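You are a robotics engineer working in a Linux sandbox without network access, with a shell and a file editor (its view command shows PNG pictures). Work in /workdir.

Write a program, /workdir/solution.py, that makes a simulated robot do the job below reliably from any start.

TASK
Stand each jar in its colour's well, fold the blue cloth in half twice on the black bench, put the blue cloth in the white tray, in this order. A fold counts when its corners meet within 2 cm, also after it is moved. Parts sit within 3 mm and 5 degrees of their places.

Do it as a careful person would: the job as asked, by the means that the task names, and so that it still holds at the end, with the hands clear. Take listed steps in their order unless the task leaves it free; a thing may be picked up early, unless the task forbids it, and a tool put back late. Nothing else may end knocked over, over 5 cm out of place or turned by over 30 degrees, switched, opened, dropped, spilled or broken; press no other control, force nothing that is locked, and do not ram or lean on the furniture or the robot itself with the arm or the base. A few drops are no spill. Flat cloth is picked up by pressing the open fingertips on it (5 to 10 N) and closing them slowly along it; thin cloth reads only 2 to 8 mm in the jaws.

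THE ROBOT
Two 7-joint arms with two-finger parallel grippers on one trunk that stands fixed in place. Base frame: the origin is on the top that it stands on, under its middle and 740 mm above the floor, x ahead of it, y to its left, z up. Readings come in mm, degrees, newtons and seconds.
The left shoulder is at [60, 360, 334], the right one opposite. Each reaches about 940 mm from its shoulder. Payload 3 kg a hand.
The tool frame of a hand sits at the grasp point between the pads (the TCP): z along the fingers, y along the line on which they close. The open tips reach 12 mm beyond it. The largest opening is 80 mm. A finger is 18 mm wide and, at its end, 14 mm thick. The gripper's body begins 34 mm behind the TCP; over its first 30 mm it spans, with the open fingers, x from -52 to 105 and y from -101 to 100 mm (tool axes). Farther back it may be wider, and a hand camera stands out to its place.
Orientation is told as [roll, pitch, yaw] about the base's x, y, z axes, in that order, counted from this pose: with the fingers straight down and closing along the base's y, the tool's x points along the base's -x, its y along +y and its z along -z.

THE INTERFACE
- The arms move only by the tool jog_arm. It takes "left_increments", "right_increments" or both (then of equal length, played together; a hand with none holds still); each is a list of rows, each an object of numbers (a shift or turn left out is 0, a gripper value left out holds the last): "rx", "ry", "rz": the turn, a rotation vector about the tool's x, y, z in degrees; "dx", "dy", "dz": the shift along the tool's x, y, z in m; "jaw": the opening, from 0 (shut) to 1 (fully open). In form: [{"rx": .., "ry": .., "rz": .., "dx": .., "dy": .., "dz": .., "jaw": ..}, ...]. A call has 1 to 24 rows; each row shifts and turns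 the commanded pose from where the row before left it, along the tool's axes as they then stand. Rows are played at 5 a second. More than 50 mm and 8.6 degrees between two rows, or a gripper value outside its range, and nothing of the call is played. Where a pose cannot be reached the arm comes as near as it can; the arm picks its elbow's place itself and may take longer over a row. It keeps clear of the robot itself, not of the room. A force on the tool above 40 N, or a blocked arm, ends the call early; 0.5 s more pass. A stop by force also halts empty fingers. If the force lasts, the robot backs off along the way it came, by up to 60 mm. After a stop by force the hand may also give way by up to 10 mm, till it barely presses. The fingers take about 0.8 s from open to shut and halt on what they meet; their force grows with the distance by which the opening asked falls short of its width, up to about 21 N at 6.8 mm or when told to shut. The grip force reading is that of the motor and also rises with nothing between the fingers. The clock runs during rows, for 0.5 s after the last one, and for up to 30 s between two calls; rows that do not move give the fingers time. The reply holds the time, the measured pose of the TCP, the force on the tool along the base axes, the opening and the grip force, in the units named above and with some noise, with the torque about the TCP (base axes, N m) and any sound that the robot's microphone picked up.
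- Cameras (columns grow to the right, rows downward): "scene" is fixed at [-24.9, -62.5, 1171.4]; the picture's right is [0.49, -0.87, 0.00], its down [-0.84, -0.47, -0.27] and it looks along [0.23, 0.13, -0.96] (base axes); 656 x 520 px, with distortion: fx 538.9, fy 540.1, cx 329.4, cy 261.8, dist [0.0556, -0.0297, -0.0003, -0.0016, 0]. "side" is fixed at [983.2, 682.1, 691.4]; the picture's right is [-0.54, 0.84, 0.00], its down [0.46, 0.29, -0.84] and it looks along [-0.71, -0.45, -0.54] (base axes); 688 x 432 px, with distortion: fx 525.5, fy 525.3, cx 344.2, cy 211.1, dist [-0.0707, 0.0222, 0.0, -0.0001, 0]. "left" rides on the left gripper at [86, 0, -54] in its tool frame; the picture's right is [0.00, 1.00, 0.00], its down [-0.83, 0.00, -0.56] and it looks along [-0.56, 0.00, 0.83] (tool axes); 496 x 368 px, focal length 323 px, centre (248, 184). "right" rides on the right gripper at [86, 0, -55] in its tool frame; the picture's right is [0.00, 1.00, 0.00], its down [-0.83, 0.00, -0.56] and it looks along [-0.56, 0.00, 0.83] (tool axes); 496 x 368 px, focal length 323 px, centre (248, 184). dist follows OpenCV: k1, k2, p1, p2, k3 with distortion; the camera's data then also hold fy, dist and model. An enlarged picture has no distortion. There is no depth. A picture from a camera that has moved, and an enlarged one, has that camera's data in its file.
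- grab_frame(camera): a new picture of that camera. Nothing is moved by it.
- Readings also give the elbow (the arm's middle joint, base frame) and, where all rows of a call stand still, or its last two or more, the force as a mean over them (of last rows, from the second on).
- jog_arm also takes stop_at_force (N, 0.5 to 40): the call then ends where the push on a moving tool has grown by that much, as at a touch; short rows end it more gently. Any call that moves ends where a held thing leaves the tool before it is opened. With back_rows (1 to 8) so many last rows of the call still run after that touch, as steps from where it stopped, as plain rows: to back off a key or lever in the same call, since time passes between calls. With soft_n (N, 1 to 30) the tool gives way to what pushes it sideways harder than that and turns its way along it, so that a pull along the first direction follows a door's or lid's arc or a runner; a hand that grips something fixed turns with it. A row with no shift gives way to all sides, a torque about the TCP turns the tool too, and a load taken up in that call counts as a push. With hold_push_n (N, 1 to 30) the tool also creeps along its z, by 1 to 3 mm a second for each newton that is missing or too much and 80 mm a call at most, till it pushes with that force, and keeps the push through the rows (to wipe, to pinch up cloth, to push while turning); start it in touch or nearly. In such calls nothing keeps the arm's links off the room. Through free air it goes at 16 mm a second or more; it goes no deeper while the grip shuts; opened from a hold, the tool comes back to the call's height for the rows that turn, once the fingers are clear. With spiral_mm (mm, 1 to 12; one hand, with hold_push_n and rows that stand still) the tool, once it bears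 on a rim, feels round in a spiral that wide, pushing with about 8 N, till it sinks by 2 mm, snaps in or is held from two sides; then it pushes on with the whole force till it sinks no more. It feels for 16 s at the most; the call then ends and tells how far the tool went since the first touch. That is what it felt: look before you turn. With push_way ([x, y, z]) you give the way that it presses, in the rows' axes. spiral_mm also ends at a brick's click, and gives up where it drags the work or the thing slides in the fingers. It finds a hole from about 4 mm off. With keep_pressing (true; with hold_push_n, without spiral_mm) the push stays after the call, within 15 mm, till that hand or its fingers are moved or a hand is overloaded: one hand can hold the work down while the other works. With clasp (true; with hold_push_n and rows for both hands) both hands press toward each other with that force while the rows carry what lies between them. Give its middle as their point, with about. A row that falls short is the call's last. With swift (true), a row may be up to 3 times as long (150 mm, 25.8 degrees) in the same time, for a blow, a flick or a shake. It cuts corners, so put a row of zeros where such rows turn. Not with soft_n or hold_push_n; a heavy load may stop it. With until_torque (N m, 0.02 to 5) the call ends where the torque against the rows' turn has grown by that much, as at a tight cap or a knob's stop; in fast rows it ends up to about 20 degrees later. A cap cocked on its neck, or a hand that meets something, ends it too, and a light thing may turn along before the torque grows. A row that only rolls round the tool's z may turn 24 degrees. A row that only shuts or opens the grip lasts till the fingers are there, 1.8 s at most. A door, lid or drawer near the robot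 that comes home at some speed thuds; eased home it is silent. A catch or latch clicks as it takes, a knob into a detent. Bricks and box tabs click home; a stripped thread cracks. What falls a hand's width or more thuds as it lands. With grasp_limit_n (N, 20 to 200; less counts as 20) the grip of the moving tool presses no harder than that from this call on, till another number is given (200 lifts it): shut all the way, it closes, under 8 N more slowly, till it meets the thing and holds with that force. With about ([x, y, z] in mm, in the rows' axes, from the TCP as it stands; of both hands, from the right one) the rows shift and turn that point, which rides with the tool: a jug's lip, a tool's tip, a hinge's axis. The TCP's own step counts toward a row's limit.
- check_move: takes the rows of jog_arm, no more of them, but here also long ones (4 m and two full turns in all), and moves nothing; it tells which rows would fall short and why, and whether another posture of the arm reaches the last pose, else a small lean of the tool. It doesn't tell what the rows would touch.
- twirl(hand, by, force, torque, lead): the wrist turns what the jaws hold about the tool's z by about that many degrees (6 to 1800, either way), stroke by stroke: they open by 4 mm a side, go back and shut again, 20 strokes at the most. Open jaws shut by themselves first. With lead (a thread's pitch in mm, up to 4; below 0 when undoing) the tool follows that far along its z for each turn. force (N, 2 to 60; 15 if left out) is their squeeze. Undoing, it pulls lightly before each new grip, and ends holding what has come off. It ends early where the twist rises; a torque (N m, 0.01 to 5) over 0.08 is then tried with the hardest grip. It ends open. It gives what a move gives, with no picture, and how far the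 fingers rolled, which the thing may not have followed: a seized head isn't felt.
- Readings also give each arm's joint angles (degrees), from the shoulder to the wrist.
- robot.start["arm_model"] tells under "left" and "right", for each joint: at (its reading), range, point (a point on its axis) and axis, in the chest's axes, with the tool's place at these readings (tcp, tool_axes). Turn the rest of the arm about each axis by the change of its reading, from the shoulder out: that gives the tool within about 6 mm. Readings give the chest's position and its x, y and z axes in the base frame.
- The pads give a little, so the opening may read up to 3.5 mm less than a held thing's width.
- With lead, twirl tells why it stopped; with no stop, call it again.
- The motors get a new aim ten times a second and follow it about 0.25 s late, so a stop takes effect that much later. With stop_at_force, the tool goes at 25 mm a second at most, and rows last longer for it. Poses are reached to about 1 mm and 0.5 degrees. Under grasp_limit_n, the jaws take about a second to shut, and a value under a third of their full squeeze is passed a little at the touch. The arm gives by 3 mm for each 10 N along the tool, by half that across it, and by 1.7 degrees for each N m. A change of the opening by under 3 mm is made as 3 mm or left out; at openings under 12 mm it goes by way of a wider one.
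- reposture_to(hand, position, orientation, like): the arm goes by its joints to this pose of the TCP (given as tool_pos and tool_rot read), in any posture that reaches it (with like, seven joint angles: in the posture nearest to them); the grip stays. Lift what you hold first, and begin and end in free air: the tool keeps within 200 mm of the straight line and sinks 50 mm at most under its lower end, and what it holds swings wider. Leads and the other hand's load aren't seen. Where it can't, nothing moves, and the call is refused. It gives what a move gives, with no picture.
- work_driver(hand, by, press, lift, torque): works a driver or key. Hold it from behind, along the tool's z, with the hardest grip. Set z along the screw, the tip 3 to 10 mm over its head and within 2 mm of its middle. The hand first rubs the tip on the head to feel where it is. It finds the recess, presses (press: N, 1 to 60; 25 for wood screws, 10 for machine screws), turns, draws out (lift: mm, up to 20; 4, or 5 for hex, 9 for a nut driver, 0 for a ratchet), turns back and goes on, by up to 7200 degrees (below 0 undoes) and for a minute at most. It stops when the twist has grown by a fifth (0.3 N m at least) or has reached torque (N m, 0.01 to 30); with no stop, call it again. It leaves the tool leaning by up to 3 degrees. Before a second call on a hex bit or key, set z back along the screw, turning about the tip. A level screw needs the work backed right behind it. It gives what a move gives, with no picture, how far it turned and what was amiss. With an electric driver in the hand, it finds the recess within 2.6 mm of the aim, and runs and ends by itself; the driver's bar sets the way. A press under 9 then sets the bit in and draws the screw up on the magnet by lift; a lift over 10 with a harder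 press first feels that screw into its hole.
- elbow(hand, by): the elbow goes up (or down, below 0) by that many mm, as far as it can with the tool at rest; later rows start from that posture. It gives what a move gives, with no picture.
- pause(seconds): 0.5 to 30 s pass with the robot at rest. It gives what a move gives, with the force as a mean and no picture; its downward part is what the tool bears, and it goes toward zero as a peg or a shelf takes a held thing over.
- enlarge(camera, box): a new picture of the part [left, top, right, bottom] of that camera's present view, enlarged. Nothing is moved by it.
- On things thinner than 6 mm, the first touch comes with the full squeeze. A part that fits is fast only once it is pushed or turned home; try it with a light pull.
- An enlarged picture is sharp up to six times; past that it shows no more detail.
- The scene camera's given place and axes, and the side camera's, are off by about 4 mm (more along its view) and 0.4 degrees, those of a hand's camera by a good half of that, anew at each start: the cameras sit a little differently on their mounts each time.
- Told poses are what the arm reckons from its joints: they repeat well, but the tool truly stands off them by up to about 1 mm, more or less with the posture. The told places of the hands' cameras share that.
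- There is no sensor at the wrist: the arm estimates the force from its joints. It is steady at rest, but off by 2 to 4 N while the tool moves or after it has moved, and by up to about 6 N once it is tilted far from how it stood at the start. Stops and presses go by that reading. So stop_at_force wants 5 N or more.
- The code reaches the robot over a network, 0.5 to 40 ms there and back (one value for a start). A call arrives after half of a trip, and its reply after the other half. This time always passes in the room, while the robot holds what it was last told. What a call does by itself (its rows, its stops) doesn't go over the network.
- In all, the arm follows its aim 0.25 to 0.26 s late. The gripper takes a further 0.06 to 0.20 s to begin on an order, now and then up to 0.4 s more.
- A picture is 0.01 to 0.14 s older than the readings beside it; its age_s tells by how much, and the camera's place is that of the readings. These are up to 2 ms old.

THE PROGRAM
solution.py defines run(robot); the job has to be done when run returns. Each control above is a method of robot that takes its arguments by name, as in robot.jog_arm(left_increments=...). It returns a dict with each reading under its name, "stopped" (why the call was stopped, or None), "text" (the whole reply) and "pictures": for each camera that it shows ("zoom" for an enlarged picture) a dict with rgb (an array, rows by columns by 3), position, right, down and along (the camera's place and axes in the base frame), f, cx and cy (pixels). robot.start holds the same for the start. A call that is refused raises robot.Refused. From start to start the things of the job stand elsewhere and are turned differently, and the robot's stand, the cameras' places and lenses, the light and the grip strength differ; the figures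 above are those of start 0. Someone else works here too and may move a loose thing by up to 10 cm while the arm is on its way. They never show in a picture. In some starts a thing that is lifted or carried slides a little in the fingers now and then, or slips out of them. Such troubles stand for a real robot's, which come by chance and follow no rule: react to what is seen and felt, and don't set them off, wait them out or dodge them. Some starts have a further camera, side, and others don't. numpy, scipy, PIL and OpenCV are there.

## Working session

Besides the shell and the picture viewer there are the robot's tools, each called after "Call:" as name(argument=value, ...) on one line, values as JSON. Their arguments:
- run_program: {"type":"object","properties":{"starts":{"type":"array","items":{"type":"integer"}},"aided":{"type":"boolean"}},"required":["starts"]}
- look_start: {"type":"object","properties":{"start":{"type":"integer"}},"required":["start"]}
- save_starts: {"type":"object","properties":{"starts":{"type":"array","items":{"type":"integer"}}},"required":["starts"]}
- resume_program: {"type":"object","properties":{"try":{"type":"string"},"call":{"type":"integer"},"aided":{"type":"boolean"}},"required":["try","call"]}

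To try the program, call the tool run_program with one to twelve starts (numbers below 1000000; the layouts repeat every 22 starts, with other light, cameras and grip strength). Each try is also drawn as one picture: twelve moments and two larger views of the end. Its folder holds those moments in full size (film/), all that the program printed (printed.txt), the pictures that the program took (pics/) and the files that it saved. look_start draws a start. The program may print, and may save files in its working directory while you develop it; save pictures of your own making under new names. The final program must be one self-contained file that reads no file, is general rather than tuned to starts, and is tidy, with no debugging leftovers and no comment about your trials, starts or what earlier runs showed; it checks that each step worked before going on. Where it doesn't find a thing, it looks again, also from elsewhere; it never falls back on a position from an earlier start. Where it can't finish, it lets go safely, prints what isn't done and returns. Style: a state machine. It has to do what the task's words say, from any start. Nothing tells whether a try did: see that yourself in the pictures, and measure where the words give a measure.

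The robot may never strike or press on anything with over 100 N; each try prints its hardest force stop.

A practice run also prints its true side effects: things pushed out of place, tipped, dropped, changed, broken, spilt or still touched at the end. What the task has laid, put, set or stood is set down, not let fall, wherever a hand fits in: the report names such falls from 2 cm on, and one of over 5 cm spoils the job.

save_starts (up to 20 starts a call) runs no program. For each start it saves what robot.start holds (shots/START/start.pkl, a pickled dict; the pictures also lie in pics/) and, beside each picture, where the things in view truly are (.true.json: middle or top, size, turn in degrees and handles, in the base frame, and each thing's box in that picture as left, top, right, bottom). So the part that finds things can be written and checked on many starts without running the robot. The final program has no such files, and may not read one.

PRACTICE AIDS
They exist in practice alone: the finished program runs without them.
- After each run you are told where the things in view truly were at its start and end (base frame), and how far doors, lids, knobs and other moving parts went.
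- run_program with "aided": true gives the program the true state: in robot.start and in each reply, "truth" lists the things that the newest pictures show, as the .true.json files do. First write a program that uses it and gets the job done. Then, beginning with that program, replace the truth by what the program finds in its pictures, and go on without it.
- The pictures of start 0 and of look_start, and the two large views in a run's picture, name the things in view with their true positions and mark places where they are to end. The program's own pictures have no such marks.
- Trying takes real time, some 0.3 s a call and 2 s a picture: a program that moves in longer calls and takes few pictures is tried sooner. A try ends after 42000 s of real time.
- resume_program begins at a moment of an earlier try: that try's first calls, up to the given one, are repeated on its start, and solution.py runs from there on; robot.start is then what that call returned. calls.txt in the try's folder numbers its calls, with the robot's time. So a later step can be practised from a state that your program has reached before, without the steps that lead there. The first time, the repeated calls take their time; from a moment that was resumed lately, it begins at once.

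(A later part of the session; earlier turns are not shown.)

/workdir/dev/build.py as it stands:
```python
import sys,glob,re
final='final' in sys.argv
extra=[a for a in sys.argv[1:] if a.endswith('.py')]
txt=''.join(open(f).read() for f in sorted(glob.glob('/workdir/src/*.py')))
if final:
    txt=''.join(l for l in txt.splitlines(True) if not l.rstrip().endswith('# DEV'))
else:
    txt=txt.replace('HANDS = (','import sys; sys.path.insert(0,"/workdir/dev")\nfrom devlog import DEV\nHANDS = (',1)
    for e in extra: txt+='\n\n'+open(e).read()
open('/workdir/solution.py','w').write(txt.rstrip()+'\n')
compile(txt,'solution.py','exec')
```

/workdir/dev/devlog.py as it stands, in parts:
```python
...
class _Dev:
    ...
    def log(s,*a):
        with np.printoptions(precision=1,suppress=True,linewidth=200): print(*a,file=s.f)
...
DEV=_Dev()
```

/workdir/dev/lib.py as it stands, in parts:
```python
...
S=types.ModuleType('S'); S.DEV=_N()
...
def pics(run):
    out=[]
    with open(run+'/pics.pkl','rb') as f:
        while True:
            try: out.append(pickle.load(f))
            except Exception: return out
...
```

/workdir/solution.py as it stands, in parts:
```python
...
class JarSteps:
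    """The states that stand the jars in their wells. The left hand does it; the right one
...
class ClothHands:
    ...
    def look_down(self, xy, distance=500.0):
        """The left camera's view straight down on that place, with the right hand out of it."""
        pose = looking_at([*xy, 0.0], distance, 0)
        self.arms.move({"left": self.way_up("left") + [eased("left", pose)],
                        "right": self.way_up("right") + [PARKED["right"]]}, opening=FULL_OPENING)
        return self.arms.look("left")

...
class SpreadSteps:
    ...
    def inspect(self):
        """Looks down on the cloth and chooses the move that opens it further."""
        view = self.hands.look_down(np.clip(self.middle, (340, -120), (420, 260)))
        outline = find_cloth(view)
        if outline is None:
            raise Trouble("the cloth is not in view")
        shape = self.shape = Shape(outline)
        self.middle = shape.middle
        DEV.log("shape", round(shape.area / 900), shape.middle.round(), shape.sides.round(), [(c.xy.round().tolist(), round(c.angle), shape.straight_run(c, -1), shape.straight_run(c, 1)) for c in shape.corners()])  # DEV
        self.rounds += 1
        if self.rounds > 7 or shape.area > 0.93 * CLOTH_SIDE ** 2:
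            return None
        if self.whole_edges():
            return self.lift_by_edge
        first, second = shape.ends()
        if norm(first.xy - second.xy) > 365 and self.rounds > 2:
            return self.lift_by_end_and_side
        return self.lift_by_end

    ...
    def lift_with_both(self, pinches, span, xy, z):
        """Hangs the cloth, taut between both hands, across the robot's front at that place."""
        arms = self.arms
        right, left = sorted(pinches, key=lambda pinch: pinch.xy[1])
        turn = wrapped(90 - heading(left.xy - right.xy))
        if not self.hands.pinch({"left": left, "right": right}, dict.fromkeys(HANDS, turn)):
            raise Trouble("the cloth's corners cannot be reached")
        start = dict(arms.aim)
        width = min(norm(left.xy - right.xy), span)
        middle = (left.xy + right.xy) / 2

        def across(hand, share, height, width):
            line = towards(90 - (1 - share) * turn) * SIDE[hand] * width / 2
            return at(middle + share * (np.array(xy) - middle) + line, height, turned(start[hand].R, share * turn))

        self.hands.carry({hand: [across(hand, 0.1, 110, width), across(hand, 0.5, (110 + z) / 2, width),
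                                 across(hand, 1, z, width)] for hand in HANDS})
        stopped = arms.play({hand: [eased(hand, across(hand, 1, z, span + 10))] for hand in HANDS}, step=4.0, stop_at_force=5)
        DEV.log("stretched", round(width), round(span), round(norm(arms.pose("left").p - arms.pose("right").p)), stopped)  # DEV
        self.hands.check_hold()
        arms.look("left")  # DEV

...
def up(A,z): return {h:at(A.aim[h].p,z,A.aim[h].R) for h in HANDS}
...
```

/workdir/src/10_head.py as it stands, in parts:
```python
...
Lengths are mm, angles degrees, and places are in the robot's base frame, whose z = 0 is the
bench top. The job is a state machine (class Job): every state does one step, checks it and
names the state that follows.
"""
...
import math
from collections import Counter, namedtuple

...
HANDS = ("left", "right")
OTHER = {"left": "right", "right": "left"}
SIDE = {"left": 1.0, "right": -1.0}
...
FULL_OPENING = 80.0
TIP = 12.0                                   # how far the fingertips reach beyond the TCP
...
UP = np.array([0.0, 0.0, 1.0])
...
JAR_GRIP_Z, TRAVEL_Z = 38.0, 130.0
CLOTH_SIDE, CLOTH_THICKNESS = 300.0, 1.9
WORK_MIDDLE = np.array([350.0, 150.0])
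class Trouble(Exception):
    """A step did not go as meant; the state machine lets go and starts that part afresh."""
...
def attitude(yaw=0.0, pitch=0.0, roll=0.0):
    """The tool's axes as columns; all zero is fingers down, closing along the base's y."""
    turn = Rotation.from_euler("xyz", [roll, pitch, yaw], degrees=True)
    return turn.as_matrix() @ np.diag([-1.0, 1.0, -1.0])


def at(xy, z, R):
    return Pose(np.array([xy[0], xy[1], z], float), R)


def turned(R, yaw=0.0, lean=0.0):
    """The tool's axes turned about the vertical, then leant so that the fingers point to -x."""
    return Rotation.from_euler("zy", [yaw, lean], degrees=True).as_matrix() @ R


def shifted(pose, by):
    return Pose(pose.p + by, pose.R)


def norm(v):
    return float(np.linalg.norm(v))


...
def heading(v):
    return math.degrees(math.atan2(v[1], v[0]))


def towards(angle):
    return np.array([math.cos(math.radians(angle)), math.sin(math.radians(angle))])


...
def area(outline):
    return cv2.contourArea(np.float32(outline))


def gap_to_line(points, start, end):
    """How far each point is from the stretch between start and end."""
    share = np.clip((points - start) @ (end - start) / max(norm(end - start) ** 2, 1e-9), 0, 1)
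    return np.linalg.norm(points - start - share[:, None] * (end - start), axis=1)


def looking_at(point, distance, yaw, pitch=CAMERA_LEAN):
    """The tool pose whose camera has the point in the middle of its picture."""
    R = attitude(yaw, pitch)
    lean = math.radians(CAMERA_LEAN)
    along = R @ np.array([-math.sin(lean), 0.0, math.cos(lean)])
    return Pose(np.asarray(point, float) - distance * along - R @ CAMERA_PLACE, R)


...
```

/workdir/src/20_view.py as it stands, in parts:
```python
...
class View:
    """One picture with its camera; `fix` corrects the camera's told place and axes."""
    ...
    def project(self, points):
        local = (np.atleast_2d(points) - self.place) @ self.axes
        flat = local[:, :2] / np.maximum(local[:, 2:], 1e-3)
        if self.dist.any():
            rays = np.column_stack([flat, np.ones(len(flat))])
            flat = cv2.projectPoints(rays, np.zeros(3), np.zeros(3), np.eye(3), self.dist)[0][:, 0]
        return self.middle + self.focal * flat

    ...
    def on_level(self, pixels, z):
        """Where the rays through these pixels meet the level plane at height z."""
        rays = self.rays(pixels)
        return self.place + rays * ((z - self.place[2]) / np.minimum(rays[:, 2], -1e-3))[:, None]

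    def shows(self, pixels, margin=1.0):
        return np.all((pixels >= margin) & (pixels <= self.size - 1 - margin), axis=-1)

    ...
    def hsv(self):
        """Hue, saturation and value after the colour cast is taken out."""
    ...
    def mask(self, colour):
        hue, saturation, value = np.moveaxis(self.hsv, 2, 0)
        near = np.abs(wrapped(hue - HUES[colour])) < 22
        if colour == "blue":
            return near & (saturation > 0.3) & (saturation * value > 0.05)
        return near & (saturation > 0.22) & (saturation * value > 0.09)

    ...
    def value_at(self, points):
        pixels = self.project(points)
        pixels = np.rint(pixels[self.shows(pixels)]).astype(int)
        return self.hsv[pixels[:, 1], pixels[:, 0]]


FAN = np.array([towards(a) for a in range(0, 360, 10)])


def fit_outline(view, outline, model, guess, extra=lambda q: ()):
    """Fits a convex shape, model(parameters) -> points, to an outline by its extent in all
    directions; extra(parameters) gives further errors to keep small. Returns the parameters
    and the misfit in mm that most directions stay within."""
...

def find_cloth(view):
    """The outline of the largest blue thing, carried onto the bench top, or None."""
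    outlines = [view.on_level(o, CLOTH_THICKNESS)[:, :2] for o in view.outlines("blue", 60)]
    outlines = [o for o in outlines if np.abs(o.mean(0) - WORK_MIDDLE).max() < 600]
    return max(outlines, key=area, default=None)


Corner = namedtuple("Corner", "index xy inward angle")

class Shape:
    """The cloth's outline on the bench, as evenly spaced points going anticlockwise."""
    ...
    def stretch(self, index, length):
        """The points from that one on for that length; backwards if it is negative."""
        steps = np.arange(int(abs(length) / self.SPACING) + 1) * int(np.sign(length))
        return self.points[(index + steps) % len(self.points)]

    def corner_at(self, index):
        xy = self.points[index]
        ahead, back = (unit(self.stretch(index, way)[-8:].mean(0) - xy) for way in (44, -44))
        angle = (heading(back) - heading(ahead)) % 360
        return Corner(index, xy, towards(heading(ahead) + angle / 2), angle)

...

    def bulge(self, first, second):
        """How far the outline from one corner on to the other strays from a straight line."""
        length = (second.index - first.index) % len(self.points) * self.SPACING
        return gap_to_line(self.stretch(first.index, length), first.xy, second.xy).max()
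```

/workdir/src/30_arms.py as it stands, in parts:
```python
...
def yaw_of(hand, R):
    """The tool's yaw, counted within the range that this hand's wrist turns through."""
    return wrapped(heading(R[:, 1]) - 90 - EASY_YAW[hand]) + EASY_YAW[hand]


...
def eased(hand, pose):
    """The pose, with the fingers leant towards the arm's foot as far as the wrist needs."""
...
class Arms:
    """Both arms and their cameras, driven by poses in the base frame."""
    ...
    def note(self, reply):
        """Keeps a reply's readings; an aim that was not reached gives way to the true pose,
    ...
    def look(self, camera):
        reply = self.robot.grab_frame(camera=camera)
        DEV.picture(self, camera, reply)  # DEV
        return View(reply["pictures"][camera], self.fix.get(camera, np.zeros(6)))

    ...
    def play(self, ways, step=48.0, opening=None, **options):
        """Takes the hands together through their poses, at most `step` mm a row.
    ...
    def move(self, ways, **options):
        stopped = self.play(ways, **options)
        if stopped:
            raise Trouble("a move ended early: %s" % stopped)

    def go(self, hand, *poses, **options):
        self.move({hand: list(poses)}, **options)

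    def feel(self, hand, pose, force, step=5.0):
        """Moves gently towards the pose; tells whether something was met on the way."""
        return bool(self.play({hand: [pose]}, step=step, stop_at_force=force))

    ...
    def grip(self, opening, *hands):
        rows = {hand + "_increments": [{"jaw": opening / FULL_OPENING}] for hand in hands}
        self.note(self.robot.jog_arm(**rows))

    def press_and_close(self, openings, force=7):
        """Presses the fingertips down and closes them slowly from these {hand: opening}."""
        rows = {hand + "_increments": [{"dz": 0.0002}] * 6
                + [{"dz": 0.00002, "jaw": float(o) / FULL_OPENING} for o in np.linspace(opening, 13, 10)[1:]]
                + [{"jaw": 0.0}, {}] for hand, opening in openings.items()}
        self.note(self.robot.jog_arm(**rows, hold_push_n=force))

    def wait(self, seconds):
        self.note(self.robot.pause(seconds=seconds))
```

View /workdir/view/m.png

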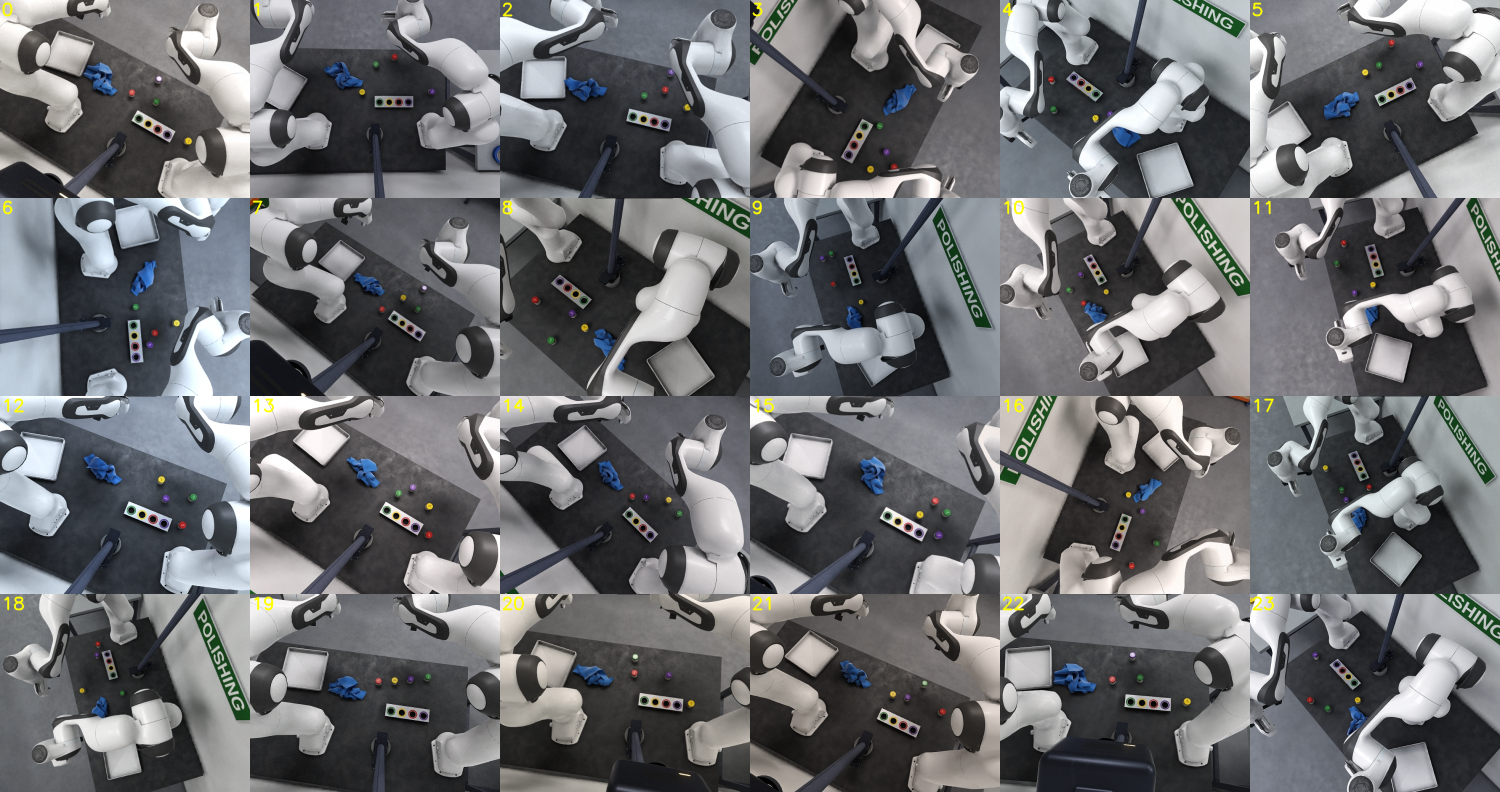

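```bash
cd /workdir; cp src/50_cloth.py dev/old_cloth.py; python3 - <<'E'
s=open('src/10_head.py').read()
s=s.replace("CLOTH_SIDE, CLOTH_THICKNESS = 300.0, 1.9","CLOTH_SIDE, CLOTH_THICKNESS = 312.0, 1.9\nTRAY_SIDE, TRAY_RIM, TRAY_FLOOR = 240.0, 30.0, 4.0")
s=s.replace("""The job is a state machine (class Job): every state does one step, checks it and
names the state that follows.""","""The job is two state machines, JarSteps and then ClothSteps: every state does one
step, checks it and names the state that follows.""")
s=s.replace("from collections import Counter, namedtuple","from collections import namedtuple")
s=s.replace('''def looking_at(''','''def line_through(points):
    """A point on the line that fits these points, and its direction from the first to the last."""
    middle = points.mean(0)
    direction = np.linalg.svd(points - middle, full_matrices=False)[2][0]
    return middle, direction if direction @ (points[-1] - points[0]) >= 0 else -direction


def left_of(direction):
    return np.array([-direction[1], direction[0]])


def looking_at(''')
open('src/10_head.py','w').write(s)

s=open('src/20_view.py').read()
s=s.replace('''        return self.hsv[pixels[:, 1], pixels[:, 0]]
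''','''        return self.hsv[pixels[:, 1], pixels[:, 0]]

    def brightness_map(self, xs, ys, z):
        """The brightness on a level grid, rows by x; NaN where it is out of view or blue."""
        grid = np.array(np.meshgrid(xs, ys, [z], indexing="ij")).reshape(3, -1).T
        pixels = np.float32(self.project(grid)).reshape(len(xs), len(ys), 2)
        brightness = np.where(self.mask("blue"), np.float32("nan"), self.hsv[..., 2])
        return cv2.remap(brightness, pixels, None, cv2.INTER_LINEAR, borderValue=math.nan)
''')
i=s.index('Corner = namedtuple')
s=s[:i]+'''def find_bench_edge(view):
    """The x of the bench's front edge, seen from above it as a step in brightness, or None."""
    xs = view.place[0] + np.arange(20.0, 220.0, 0.5)
    seen = view.brightness_map(xs, view.place[1] + np.arange(-300.0, 300.0, 4.0), 0.0)
    steps = np.log((seen[8:] + 0.02) / (seen[:-8] + 0.02))
    rows = np.isfinite(steps).sum(1) > 20
    profile = np.zeros(len(steps))
    profile[rows] = np.abs(np.nanmedian(steps[rows], 1))
    peak = (np.abs(np.arange(len(profile)) - profile.argmax()) < 12) & (profile > 0.5 * profile.max())
    return float(np.average(xs[4:-4][peak], weights=profile[peak])) if profile.max() > 0.12 else None


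Tray = namedtuple("Tray", "middle turn")


def find_tray(view, about):
    """The white square near that place whose rim stands out from the bench all round, or None."""
    marks = np.arange(-420.0, 421.0, 4.0)
    seen = view.brightness_map(about[0] + marks, about[1] + marks, TRAY_RIM)
    known = np.isfinite(seen)
    if known.sum() < 2000:
        return None
    dark, bright = np.percentile(seen[known], (8, 95))
    white = np.float32(np.where(known, np.sign(seen - (0.55 * dark + 0.45 * bright)), 0))
    x, y = np.meshgrid(*[np.arange(-200.0, 201.0, 4.0)] * 2, indexing="ij")
    best, least = None, 0.5
    for turn in np.arange(0.0, 90.0, 2.0):
        c, s = towards(turn)
        out = np.maximum(np.abs(c * x + s * y), np.abs(c * y - s * x)) - TRAY_SIDE / 2
        rim, round_it = (out < 0) & (out > -30), (out > 0) & (out < 20)
        score = cv2.filter2D(white, -1, np.float32(rim / rim.sum() - round_it / round_it.sum()) / 2,
                             borderType=cv2.BORDER_CONSTANT)
        if score.max() > least:
            best, least = Tray(about + marks[list(np.unravel_index(score.argmax(), score.shape))], turn), score.max()
    DEV.log("tray", best, least)  # DEV
    return best


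def outside_tray(tray, points):
    """How far each point lies outside the tray's rim; below zero within it."""
    axes = np.column_stack([towards(tray.turn), towards(tray.turn + 90)])
    return np.abs((points - tray.middle) @ axes).max(-1) - TRAY_SIDE / 2


def find_lower_edge(view, under, ahead, inward):
    """How far along `ahead` the cloth on the bench reaches, just inward of that place; or None."""
    outlines = [view.on_level(o, 2 * CLOTH_THICKNESS)[:, :2] for o in view.outlines("blue", 40)]
    points = np.vstack([np.zeros((0, 2)), *outlines])
    strips = np.floor((points - under) @ inward / 8)
    reaches = [(points[strips == k] @ ahead).max() for k in range(5) if (strips == k).any()]
    return float(np.median(reaches)) if len(reaches) > 2 else None


'''+s[i:]
i=s.index('    def bulge(')
s=s[:i]+'''    def nearest(self, xy):
        return int(np.linalg.norm(self.points - xy, axis=1).argmin())

    def farthest(self, direction):
        return int((self.points @ direction).argmax())

    def side(self, first, second):
        """The points from one index on to the other."""
        return self.stretch(first, (second - first) % len(self.points) * self.SPACING)

    def box(self):
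        """The indices of the corners of a cloth that lies square to the bench: front right,
        front left, back left and back right."""
        return [self.farthest(towards(angle)) for angle in (-45, 45, 135, -135)]

    def box_corners(self):
        """Those corners, as the meeting points of the sides' last stretches."""
        return np.array([self.inset(index, 1, 0.0, 0.0)[0] for index in self.box()])

    def inset(self, index, way, first, second):
        """The point so far inside the two sides that leave a corner, that way and the other,
        and the direction of the second side."""
        lines = [line_through(self.stretch(index, sense * 70)[4:]) for sense in (way, -way)]
        inward = np.array([sense * left_of(line[1]) for sense, line in zip((way, -way), lines)])
        depths = [normal @ line[0] + depth for normal, line, depth in zip(inward, lines, (first, second))]
        return np.linalg.lstsq(inward, depths, rcond=None)[0], lines[1][1]
'''
open('src/20_view.py','w').write(s)

s=open('src/30_arms.py').read()
i=s.index('    def press_and_close'); j=s.index('    def wait(')
s=s[:i]+'''    def close_slowly(self, hand):
        """Shuts the fingers 4 mm a row; a slight rocking keeps each row from waiting on them."""
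        openings = [*np.arange(self.opening(hand) - 4, 12, -4), 0, 0, 0, 0]
        rows = [{"dx": 0.0002 * (-1) ** k, "jaw": float(o) / FULL_OPENING} for k, o in enumerate(openings)]
        return self.note(self.robot.jog_arm(**{hand + "_increments": rows}))

    def raise_elbows(self):
        """An elbow that has drifted down and outward keeps its hand from coming near the trunk."""
        for hand in HANDS:
            if self.readings[hand + "_elbow"][2] < 600:
                self.note(self.robot.elbow(hand=hand, by=200))

'''+s[j:]
open('src/30_arms.py','w').write(s)
E
cat > src/50_cloth.py <<'E'
# ---------------------------------------------------------------- handling the cloth

HOVER_Z, HANG_Z = 105.0, 305.0
OVERHANG, INSET = 26.0, 15.0   # of an edge that is to be scooped, and of the fingers from its ends
SCOOP_LEAN, TOE = 55.0, 12.0
ASIDE = {hand: at((520, 480 * SIDE[hand]), 360, attitude(-90 * SIDE[hand])) for hand in HANDS}

Manner = namedtuple("Manner", "opening inset z crosswise")
MANNERS = (Manner(46.0, 17.0, 12.3, False), Manner(56.0, 22.0, 11.5, False),
           Manner(50.0, 18.0, 11.3, True), Manner(64.0, 24.0, 10.8, True))
Pinch = namedtuple("Pinch", "xy closing anchor")  # closing is a heading; anchor is on the outline


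def hold(hand, xy, z, line=90.0, lean=0.0, toe=0.0, low=0.0):
    """The pose with the fingertips at that place, closing across a line that heads from the
    right hand to the left. The fingers lean to point to that line's left and toe in along it.
    With `low`, half the opening, the place is that of the lower fingertip."""
    toed = Rotation.from_euler("x", -SIDE[hand] * toe, degrees=True).as_matrix() @ attitude(-90 * SIDE[hand])
    R = turned(turned(toed, 0, lean), line - 90)
    return shifted(at(xy, z, R), low * np.sign(R[2, 1]) * R[:, 1] - TIP * R[:, 2])


def pair(middle, z, span, line=90.0, lean=0.0, toe=0.0):
    return {hand: hold(hand, middle + SIDE[hand] * span / 2 * towards(line), z, line, lean, toe)
            for hand in HANDS}


def pinch_at_corner(shape, near, closing, manner):
    """A pinch along the weave at the corner near that place; on the bias the cloth would only
    shear. A sharp point is several layers, and is taken across."""
    corner = min(shape.corners(150), key=lambda c: norm(c.xy - near), default=None)
    if corner is None or norm(corner.xy - near) > 45:
        raise Trouble("the cloth's corner is not where it was seen")
    choices = [shape.inset(corner.index, way, manner.opening / 2 + 3, manner.inset) for way in (1, -1)]
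    xy, along = max(choices, key=lambda choice: abs(choice[1] @ towards(closing)))
    if norm(xy - corner.xy) > manner.opening + 6:
        return Pinch(corner.xy + 30 * corner.inward, heading(corner.inward) + 90, corner.xy)
    return Pinch(xy, heading(along), corner.xy)


def pinch_at_edge(shape, near, closing, manner):
    """A pinch that gathers the edge near that place into a ridge."""
    index = shape.nearest(near)
    middle, along = line_through(shape.stretch(index - 12, 48))
    if norm(middle - near) > 45:
        raise Trouble("the cloth's edge is not where it was seen")
    return Pinch(middle + (manner.opening / 2 + 3) * left_of(along), heading(along) + 90, middle)


def shape_in(view):
    outline = find_cloth(view)
    if outline is None or area(outline) < 900:
        raise Trouble("the cloth is not in view")
    return Shape(outline)


class ClothHands:
    """What the hands do with the cloth: pinch, slide, scoop, carry and let go of it."""

    def __init__(self, arms):
        self.arms = arms
        self.holding = set()

    def lifted(self, hand, z=HOVER_Z):
        now = self.arms.aim[hand]
        return eased(hand, at(now.p, max(now.p[2], z), now.R))

    def step_aside(self, hand):
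        if norm(self.arms.aim[hand].p - ASIDE[hand].p) > 20:
            self.arms.go(hand, self.lifted(hand), ASIDE[hand])

    def look_down(self, xy, distance):
        """The left camera's view straight down on that place, with the right hand out of it."""
        self.step_aside("right")
        self.arms.go("left", self.lifted("left"), eased("left", looking_at([*xy, 0.0], distance, 0)),
                     opening=FULL_OPENING)
        return self.arms.look("left")

    def look_for_tail(self, hand, xy, direction):
        """The cloth's shape about its farthest point that way, seen from this hand's own side."""
        for _ in range(3):
            pose = looking_at([*xy, 0.0], 330, -90 * SIDE[hand], 12)
            self.arms.go(hand, self.lifted(hand), eased(hand, pose), opening=FULL_OPENING)
            view = self.arms.look(hand)
            shape = shape_in(view)
            tail = shape.farthest(direction)
            xy = shape.points[tail]
            if view.shows(view.project([*xy, 0.0]), 30).all():
                return shape, tail
        raise Trouble("the cloth's end is not in view")

    def over(self, hand, pinch, yaw):
        """The hand above a pinch, turned the way round that is nearer to that yaw."""
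        turn = (pinch.closing - yaw) % 180 - 90
        return attitude(yaw + turn)

    def pinch(self, hand, plan, shape, near, line=90.0):
        """Pinches where plan() says, looking again from close above, till the cloth stays in
        the fingers. The hand is turned as near as may be to holding it across that line."""
        arms = self.arms
        for manner in MANNERS:
            pinch = plan(shape, near, line + (0 if manner.crosswise else 90), manner)
            R = self.over(hand, pinch, line - 90 - 90 * SIDE[hand])
            if OTHER[hand] in self.holding and norm(pinch.xy - arms.aim[OTHER[hand]].p[:2]) < 195:
                raise Trouble("the hands would come too close")
            arms.go(hand, self.lifted(hand), eased(hand, at(pinch.xy, HOVER_Z, R)), opening=manner.opening)
            pinch = plan(shape_in(arms.look(hand)), pinch.anchor, pinch.closing, manner)
            if self.gather(hand, at(pinch.xy, manner.z, self.over(hand, pinch, yaw_of(hand, R)))):
                self.holding.add(hand)
                return
            arms.go(hand, self.lifted(hand), opening=manner.opening)
            shape, near = shape_in(arms.look(hand)), pinch.anchor
        raise Trouble("the cloth does not come up in the fingers")

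    def gather(self, hand, pose):
        """Presses the open fingertips on the cloth, closes them slowly along it and lifts a
        little; tells whether the cloth is in them."""
        arms = self.arms
        arms.go(hand, at(pose.p, 34, pose.R))
        if arms.feel(hand, pose, 14):
            pose = at(pose.p, max(pose.p[2], arms.pose(hand).p[2] - 1.5), pose.R)
        for _ in range(4):
            arms.play({hand: [pose]}, step=4.0)
            if not arms.close_slowly(hand) or arms.opening(hand) < 12:
                break
        pressed = arms.opening(hand)  # DEV
        arms.play({hand: [shifted(pose, 26 * UP)]}, opening=0, step=13.0)
        DEV.log("pinched", hand, pose.p, round(yaw_of(hand, pose.R)), pressed, arms.opening(hand))  # DEV
        return self.has_cloth(hand)

    def has_cloth(self, hand):
        return 0.8 < self.arms.opening(hand) < 25

    def carry(self, *stations, step=35.0):
        """Takes the hands through these stations, each {hand: pose}, and checks their hold."""
        self.arms.move({hand: [eased(hand, station[hand]) for station in stations]
                        for hand in stations[0]}, step=step)
        if not all(map(self.has_cloth, self.holding)):
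            raise Trouble("the cloth has slipped out")

    def span(self):
        return norm((self.arms.aim["left"].p - self.arms.aim["right"].p)[:2])

    def let_go(self, *hands, away=np.zeros(2)):
        self.arms.grip(44, *hands)
        self.holding -= set(hands)
        clear = {hand: shifted(self.arms.aim[hand], [*away, 30]) for hand in hands}
        self.arms.move({hand: [eased(hand, pose), eased(hand, shifted(pose, 60 * UP))]
                        for hand, pose in clear.items()})

    def slide(self, places, shifts, layers):
        """Presses lightly on the cloth at these places, {hand: xy}, and slides it along x."""
        z = 1.25 * layers - 0.4

        def way(*stops):
            return {hand: [hold(hand, xy + [share * shifts[hand], 0], height) for share, height in stops]
                    for hand, xy in places.items()}

        self.arms.move({hand: [self.lifted(hand), *poses] for hand, poses in way((0, 95), (0, z + 14)).items()},
                       opening=30)
        self.arms.move(way((0, z)), step=5.0)
        self.arms.move(way((1, z)), step=7.0)
        self.arms.move(way((1, 95)))

    def scoop(self, lanes, edge):
        """Takes cloth that overhangs the bench's edge by its faces, each hand at its y: the
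        lower finger comes in beneath it and rises just clear of the bench."""
        arms = self.arms

        def way(*stops):
            return {hand: [hold(hand, (edge + out, y), z, 90, SCOOP_LEAN,
                                np.clip(17 - 0.08 * SIDE[hand] * y, 8, 22), low) for out, z, low in stops]
                    for hand, y in lanes.items()}

        arms.move({hand: [self.lifted(hand), *poses]
                   for hand, poses in way((35, 110, 0), (55, -32, 28)).items()}, opening=56)
        arms.move(way((11, -32, 28)), step=15.0)
        arms.move(way((12, -2, 28)), step=10.0)
        arms.grip(28, *lanes)
        arms.move(way((11, 2, 14)), step=12.0)
        arms.grip(0, *lanes)
        self.holding = set(lanes)
        DEV.log("scooped", [arms.opening(hand) for hand in lanes])  # DEV

    def put_down(self):
        """Brings whatever is still held over the middle of the bench and lets it go there."""
        arms = self.arms
        holding = [hand for hand in HANDS if hand in self.holding and self.has_cloth(hand)]
        self.holding = set()
        if holding:
            arms.play({hand: [self.lifted(hand, 200)] for hand in HANDS})
            for hand in set(HANDS) - set(holding):
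                self.step_aside(hand)
            middle = np.mean([arms.aim[hand].p for hand in holding], 0)
            goals = ([430, 80, HANG_Z], [380, 80, 150], [370, 80, 50])
            arms.play({hand: [eased(hand, shifted(arms.aim[hand], goal - middle)) for goal in goals]
                       for hand in holding}, step=35.0)
        arms.grip(44, *HANDS)
        arms.play({hand: [self.lifted(hand, 140)] for hand in HANDS})
        arms.raise_elbows()


E
cat > src/60_steps.py <<'E'
# ---------------------------------------------------------------- the cloth's states

LANE_X = 400.0
LEAST_READING = {1: 0.8, 2: 2.35, 4: 4.0}   # of the opening, with so many layers in the jaws


class ClothSteps:
    """The states that spread the cloth, fold it twice and lay it in the tray.

    Whatever hangs lowest from the fingers is a corner, and the corner that hangs lowest from
    another corner and a point on a far edge is its neighbour: so three regrasps bring one whole
    edge between the hands. For the folds the cloth is scooped up where it overhangs the bench,
    which takes all its layers and leaves no ridge in them."""

    def __init__(self, arms, wells):
        self.arms, self.hands = arms, ClothHands(arms)
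        self.clear_y = max(xy[1] for xy in wells) + 55   # the holder ends short of this
        self.middle = WORK_MIDDLE.copy()
        self.edge = self.tray = self.shape = None
        self.folds = self.rounds = self.scoops = self.searches = 0
        self.side = CLOTH_SIDE
        self.overhangs, self.lanes = {}, {}

    def view_cloth(self, distance):
        """Looks down on the whole cloth, and on the bench's edge before it."""
        for _ in range(3):
            view = self.hands.look_down(np.clip(self.middle, (390, -150), (440, 450)), distance)
            self.shape = shape_in(view)
            self.middle = self.shape.middle
            edge = find_bench_edge(view)
            DEV.log("view", edge, round(self.shape.area / 973), self.shape.box_corners().tolist() and self.shape.box_corners().round().astype(int).tolist())  # DEV
            self.edge = self.edge or edge
            if self.edge and view.shows(view.project(np.insert(self.shape.points, 2, 0, axis=1)), 3).all():
                return
            distance = 520
        if not self.edge:
            raise Trouble("the bench's edge is not in view")

    # spreading

    def inspect(self):
        """Finds the cloth, and tells whether a whole edge of it lies flat at the front."""
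        self.folds = 0
        self.view_cloth(470)
        shape = self.shape
        right, left = shape.box()[:2]
        corners = shape.box_corners()[:2]
        self.side = norm(corners[1] - corners[0])
        square = all(abs(shape.corner_at(index).angle - 92) < 18 for index in (right, left))
        straight = gap_to_line(shape.side(right, left), *corners).max() < 10
        placed = np.all(np.abs(corners - [self.edge - 30, 20]) < (70, 240))
        DEV.log("inspect", self.side, square, straight, placed)  # DEV
        if square and straight and placed and abs(self.side - CLOTH_SIDE) < 12 and shape.area > 0.5 * CLOTH_SIDE ** 2:
            self.scoops = 0
            return self.take_front_edge
        return self.pick_up

    def pick_up(self):
        """Takes the cloth by one end and draws it out along the bench."""
        self.rounds += 1
        ends = sorted(self.shape.ends(), key=lambda end: norm(end.xy - (LANE_X, 0)))
        self.hands.pinch("left", pinch_at_corner, self.shape, ends[0].xy)
        self.draw_out("left")
        return self.take_far_edge

    def draw_out(self, hand):
        """Hangs the cloth from this hand and lays it down, trailing, towards the hand's side."""
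        hands, way = self.hands, SIDE[hand]
        hands.step_aside(OTHER[hand])
        hands.carry({hand: hands.lifted(hand, 170)}, {hand: hold(hand, (LANE_X, -190 * way), 440)})
        self.arms.wait(0.5)
        hands.carry({hand: hold(hand, (LANE_X, 40 * way), 260)}, {hand: hold(hand, (LANE_X, 265 * way), 45)})

    def take_far_edge(self):
        """The right hand takes over, by an edge a hand's width from the trailing corner."""
        hands = self.hands
        shape, tail = hands.look_for_tail("right", (LANE_X, -60), towards(-90))
        spots = [shape.stretch(tail, way * 110)[-1] for way in (1, -1)]
        spot = max(spots, key=lambda xy: abs(xy[0] - shape.points[tail][0]))
        hands.pinch("right", pinch_at_edge, shape, spot)
        hands.let_go("left")
        self.draw_out("right")
        return self.take_first_corner

    def take_first_corner(self):
        hands = self.hands
        shape, tail = hands.look_for_tail("left", (LANE_X, 70), towards(90))
        hands.pinch("left", pinch_at_corner, shape, shape.points[tail])
        self.lay_in_over_edge(400.0, 0.0)
        now = self.arms.aim["right"]
        hands.carry({"right": at(now.p + [25, 30, 0], 50, now.R)})
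        hands.let_go("right")
        return self.take_second_corner

    def take_second_corner(self):
        hands = self.hands
        shape, tail = hands.look_for_tail("right", (self.edge - 70, -10), towards(0))
        line = heading(self.arms.aim["left"].p[:2] - shape.points[tail])
        hands.pinch("right", pinch_at_corner, shape, shape.points[tail], line)
        span = self.lay_in_over_edge(CLOTH_SIDE - 10, 15.0)
        hands.carry(pair(np.array([325.0, 15.0]), 35, span), step=25.0)
        hands.let_go(*HANDS)
        self.middle = np.array([LANE_X, 15.0])
        return self.inspect

    def lay_in_over_edge(self, widest, y):
        """Stretches the cloth between the hands, lowers it before the bench and draws it in
        over the edge, which smooths it. Returns how far apart the hands are."""
        arms, hands = self.arms, self.hands
        left, right = (arms.aim[hand].p[:2] for hand in HANDS)
        span, line = hands.span() - 5, heading(left - right)
        middle = np.array([self.edge - 70, y])
        hands.carry({hand: hands.lifted(hand, 150) for hand in HANDS},
                    pair((middle + (left + right) / 2) / 2, 230, span, (line + 90) / 2),
                    pair(middle, HANG_Z, span))
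        arms.raise_elbows()
        if span < widest:
            arms.play({hand: [pose] for hand, pose in pair(middle, HANG_Z, widest).items()},
                      step=5.0, stop_at_force=5)
        DEV.log("stretched", span, hands.span())  # DEV
        span = hands.span() - 9
        hands.carry(pair(middle, HANG_Z, span))
        stations = ((self.edge + 45, HANG_Z), (self.edge + 45, 130), (self.edge - 110, 125), (self.edge - 225, 140))
        hands.carry(*[pair(np.array([x, y]), z, span) for x, z in stations], step=32.0)
        return span

    # folding

    def take_front_edge(self):
        """Slides the cloth's front edge out over the bench's and scoops it up."""
        hands, layers = self.hands, 2 ** self.folds
        right, left = self.shape.box_corners()[:2]
        if self.folds < 2:
            self.lanes = {"left": left[1] - INSET, "right": right[1] + INSET}
        else:
            self.lanes = {"left": left[1] - 50}
        front = self.shape.side(*self.shape.box()[:2])
        self.overhangs = {hand: np.median(front[np.argsort(np.abs(front[:, 1] - y))[:9], 0]) - self.edge
                          for hand, y in self.lanes.items()}
        DEV.log("front", self.lanes, self.overhangs)  # DEV
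        self.scoops += 1
        if self.scoops > 4:
            return self.pick_up
        # What droops over the edge hides its length, so it is drawn back and looked at again.
        drooping = max(self.overhangs.values()) > (8 if layers == 1 else OVERHANG + 6)
        shifts = {hand: -35.0 if drooping else OVERHANG - out for hand, out in self.overhangs.items()}
        if max(map(abs, shifts.values())) > 4:
            if layers == 1:
                places = {hand: np.array([self.edge + self.overhangs[hand] - 60, y - 10 * SIDE[hand]])
                          for hand, y in self.lanes.items()}
            else:
                places = {"left": np.array([self.edge + self.overhangs["left"] - 65, (left + right)[1] / 2])}
                shifts = dict.fromkeys(shifts, np.mean(list(shifts.values())))
            hands.slide(places, shifts, layers)
            self.overhangs = {hand: out + shifts[hand] for hand, out in self.overhangs.items()}
        if drooping:
            return self.look_again
        hands.scoop(self.lanes, self.edge)
        if min(map(self.arms.opening, self.lanes)) < LEAST_READING[layers]:
            hands.let_go(*self.lanes, away=np.array([40.0, 0.0]))
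            return self.look_again
        return (self.first_fold, self.second_fold, self.lay_in_tray)[self.folds]

    def look_again(self):
        self.view_cloth(430)
        return self.take_front_edge

    def lift_front_edge(self, z, lean=0.0):
        self.hands.carry(*[{hand: hold(hand, (self.edge - back, y), height, 90, leaning, TOE)
                            for hand, y in self.lanes.items()}
                           for back, height, leaning in ((20, 110, 35), (40, z, lean))])

    def first_fold(self):
        """Turns the hanging sheet by a quarter and folds it along the bench, so that one end
        of the strip overhangs the front."""
        span = self.lanes["left"] - self.lanes["right"] + 4
        front = self.edge + OVERHANG - INSET + 1
        self.lift_front_edge(HANG_Z)
        self.arms.raise_elbows()
        self.hands.carry(pair(np.array([front - 105, self.clear_y + 90]), HANG_Z + 15, span, 45, 0, TOE / 2))
        short = {hand: out - 2 for hand, out in self.overhangs.items()}
        self.fold(0.0, towards(90), self.clear_y + self.side / 2, {"left": front, "right": front - span},
                  0.0, short, 16.0, 15.0)
        return self.check_fold

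    def second_fold(self):
        self.lift_front_edge(HANG_Z)
        self.arms.raise_elbows()
        short = {"left": self.overhangs["left"] + 5, "right": self.overhangs["right"] + 1}
        self.fold(90.0, towards(0), self.edge - 35, self.lanes, TOE, short, 22.0, 22.0)
        return self.check_fold

    def fold(self, line, ahead, tail, lanes, toe, short, low, lean):
        """Lays the hanging cloth's lower half down with its end near `tail`, measured along
        `ahead`, and carries the held edge back till the fingertips are `short` of that end."""
        arms, hands = self.arms, self.hands
        across = towards(line)
        backward = np.sign(ahead @ towards(line - 90))

        def station(marks, z, leaning=0.0):
            return {hand: hold(hand, marks[hand] * ahead + lanes[hand] * across, z, line, backward * leaning, toe)
                    for hand in HANDS}

        def from_tail(by, z, leaning=0.0):
            return station(dict.fromkeys(HANDS, tail + by), z, leaning)

        def lower_edge():
            seen = {hand: find_lower_edge(arms.look(hand), arms.aim[hand].p[:2], ahead, -SIDE[hand] * across)
                    for hand in HANDS}
            DEV.log("lower edge", seen)  # DEV
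            if None in seen.values() or max(abs(mark - tail) for mark in seen.values()) > 45:
                raise Trouble("the lower half does not lie as it should")
            return seen

        length = self.side - 17
        trailing = -20.0 if line == 0 else 0.0
        hands.carry(from_tail(60, length + 12, trailing), step=30.0)
        hands.carry(from_tail(25, length - 20, trailing), from_tail(-62, length - 33, trailing),
                    from_tail(-172, 135), from_tail(-132, 112), from_tail(-88, 88), step=25.0)
        marks = lower_edge()
        hands.carry(station({hand: marks[hand] - short[hand] - 26 for hand in HANDS}, 52, 0.7 * lean), step=15.0)
        for _ in range(3):
            marks = {hand: mark - short[hand] for hand, mark in lower_edge().items()}
            goal = station(marks, low, lean)
            if max(norm(goal[hand].p - arms.aim[hand].p) for hand in HANDS) < 2.5:
                break
            hands.carry(goal, step=12.0)
        hands.let_go(*HANDS, away=15 * ahead)
        self.middle = np.mean([marks[hand] * ahead + lanes[hand] * across for hand in HANDS], 0) - 50 * ahead

    def is_folded(self, folds):
        """Whether the outline last seen is the rectangle that so many good folds leave."""
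        shape = self.shape
        wanted = sorted([self.side / 2, self.side / (1 if folds == 1 else 2)])
        DEV.log("folded?", np.sort(shape.sides) - wanted, shape.area / shape.sides.prod())  # DEV
        return np.abs(np.sort(shape.sides) - wanted).max() < 14 and shape.area > 0.9 * shape.sides.prod()

    def check_fold(self):
        self.view_cloth(400)
        if not self.is_folded(self.folds + 1):
            return self.pick_up
        self.folds += 1
        self.scoops = 0
        return self.take_front_edge if self.folds == 1 else self.look_for_tray

    # into the tray

    def look_for_tray(self):
        places = ((340, 520), (300, 620), (400, 420), (420, 640))
        place = np.array(places[self.searches % len(places)], float)
        self.searches += 1
        self.tray = find_tray(self.hands.look_down(place, 480), place)
        return self.look_again if self.tray else self.look_for_tray

    def tray_station(self, along, z, lean):
        """The left hand over the tray, so far along that one of its axes which points away
        from the arm."""
        outward = heading(self.tray.middle - (60, 360))
        turn = outward + (self.tray.turn - outward + 45) % 90 - 45
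        xy = self.tray.middle + along * towards(turn) + 14 * towards(turn + 90)
        return {"left": hold("left", xy, z, turn + 90, lean)}

    def lay_in_tray(self):
        arms, hands = self.arms, self.hands
        self.lift_front_edge(210, 25)
        hands.carry(self.tray_station(70, 215, 25), step=30.0)
        self.tray = find_tray(arms.look("left"), self.tray.middle) or self.tray
        hands.carry(self.tray_station(-55, 205, 30), self.tray_station(-55, 175, 30), step=25.0)
        arms.wait(0.5)
        hands.carry(*[self.tray_station(*stop) for stop in ((-40, 135, 30), (10, 80, 28), (33, 38, 24), (46, 28, 22))],
                    step=15.0)
        ahead = self.tray_station(15, 0, 0)["left"].p - self.tray_station(0, 0, 0)["left"].p
        hands.let_go("left", away=ahead[:2])
        return self.check_tray

    def check_tray(self):
        view = self.hands.look_down(np.maximum(self.tray.middle, (320, 0)), 430)
        self.shape = Shape(find_cloth(view, TRAY_FLOOR + 8))
        self.middle = self.shape.middle
        self.tray = find_tray(view, self.tray.middle) or self.tray
        DEV.log("in tray", outside_tray(self.tray, self.shape.points).max(), self.is_folded(2))  # DEV
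        return None

    def recover(self):
        self.hands.put_down()
        if self.rounds >= DEV.rounds: return None  # DEV
        return self.inspect


E
cat > src/90_run.py <<'E'
# ---------------------------------------------------------------- the state machine

def work(robot, part, state, steps):
    """Runs one part's states until one names no successor; tells whether that was reached."""
    for _ in range(steps):
        DEV.log("STATE", state.__name__)  # DEV
        if state.__name__ == "pick_up" and part.rounds >= DEV.rounds: return False  # DEV
        try:
            state = state()
        except (Trouble, robot.Refused) as trouble:
            DEV.log("TROUBLE", trouble)  # DEV
            state = part.recover
        if state is None:
            return True
    return False


def run(robot):
    arms = Arms(robot)
    jars = JarSteps(arms)
    if not work(robot, jars, jars.survey, 90):
        print("Not done: the jars are not all in their wells, and the cloth is not folded.")
        return
    cloth = ClothSteps(arms, list(jars.wells.values()))
    if not work(robot, cloth, cloth.inspect, 60):
        print("Not done: the cloth is not folded twice and in the tray.")
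E
python3 - <<'E'
s=open('/workdir/src/20_view.py').read()
s=s.replace('''def find_cloth(view):
    """The outline of the largest blue thing, carried onto the bench top, or None."""
    outlines = [view.on_level(o, CLOTH_THICKNESS)''','''def find_cloth(view, z=CLOTH_THICKNESS):
    """The outline of the largest blue thing, carried onto that level, or None."""
    outlines = [view.on_level(o, z)''')
open('/workdir/src/20_view.py','w').write(s)
s=open('/workdir/dev/devlog.py').read()
s=s.replace("s.n=0;","s.n=0; s.rounds=2;")
open('/workdir/dev/devlog.py','w').write(s)
E
python3 dev/build.py; cat dev/lib.py; cat > dev/t_edge.py <<'E'
import sys; sys.path[:0]=['/workdir/dev','/workdir']
import os; os.chdir('/tmp')
import solution as S, numpy as np, glob, time
from lib import pics
S.DEV.log=lambda *a: None
for d in sorted(glob.glob('/workdir/runs/0[012]*')):
    try: P=list(pics(d))
    except Exception: continue
    out=[]
    for k,p in enumerate(P):
        if p['cam']=='left' and p['pic']['along'][2]<-0.99 and 380<p['pic']['position'][0]<450 and p['pic']['position'][2]>350:
            v=S.View(p['pic'],p['fix']); e=S.find_bench_edge(v); out.append(None if e is None else round(e,1))
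    if out: print(d[-12:],out[:6],P[-1]['fix'].any())
E
python3 dev/t_edge.py
```

```text
import glob,pickle,sys,types
import numpy as np
class _N:
    truth={}
    def __getattr__(s,k): return lambda *a,**k: None
S=types.ModuleType('S'); S.DEV=_N()
exec(compile(''.join(open(f).read() for f in sorted(glob.glob('/workdir/src/*.py'))),'src','exec'),S.__dict__)
def pics(run):
    out=[]
    with open(run+'/pics.pkl','rb') as f:
        while True:
            try: out.append(pickle.load(f))
            except Exception: return out
def view(d): return S.View(d['pic'],d['fix'])
s/008_start0 [528.2, 528.8, 529.2, 529.0, 529.3] True
/008_start13 [529.6, 528.9, 528.9, 529.0] True
/008_start18 [529.9, 529.4, 529.5, 529.4, 529.5, 529.2] True
s/008_start3 [530.4, 529.5, 529.7, 529.1, 529.8, 528.7] True
s/008_start4 [531.6, 530.2, 530.0, 529.8, 530.0, 529.5] True
s/009_start0 [528.3, 528.6, 528.5, 528.3] True
s/009_start1 [529.1, 529.3, 529.3, 529.1] True
/009_start10 [531.6, 530.0, 529.7, 530.3, 530.1, 530.3] True
s/009_start5 [531.9, 529.8, 530.7, 531.1, 530.0, 530.5] True
s/009_start6 [529.3, 528.8, 529.0, 529.2] True
s/009_start7 [527.4, 529.4, 529.4, 528.7, 528.2, 529.5] True
s/010_start0 [527.9] False
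s/011_start0 [527.9] False
s/012_start0 [527.9] False
s/013_start0 [527.9] False
s/014_start0 [527.9, 528.6] False
s/015_start0 [527.9] False
s/016_start0 [527.9] False
s/017_start0 [527.9] False
s/021_start0 [527.9] False
s/024_start0 [528.4] False
s/026_start0 [528.1] False
s/027_start0 [528.1] False
s/028_start0 [527.9] False
s/029_start0 [528.4] False
```

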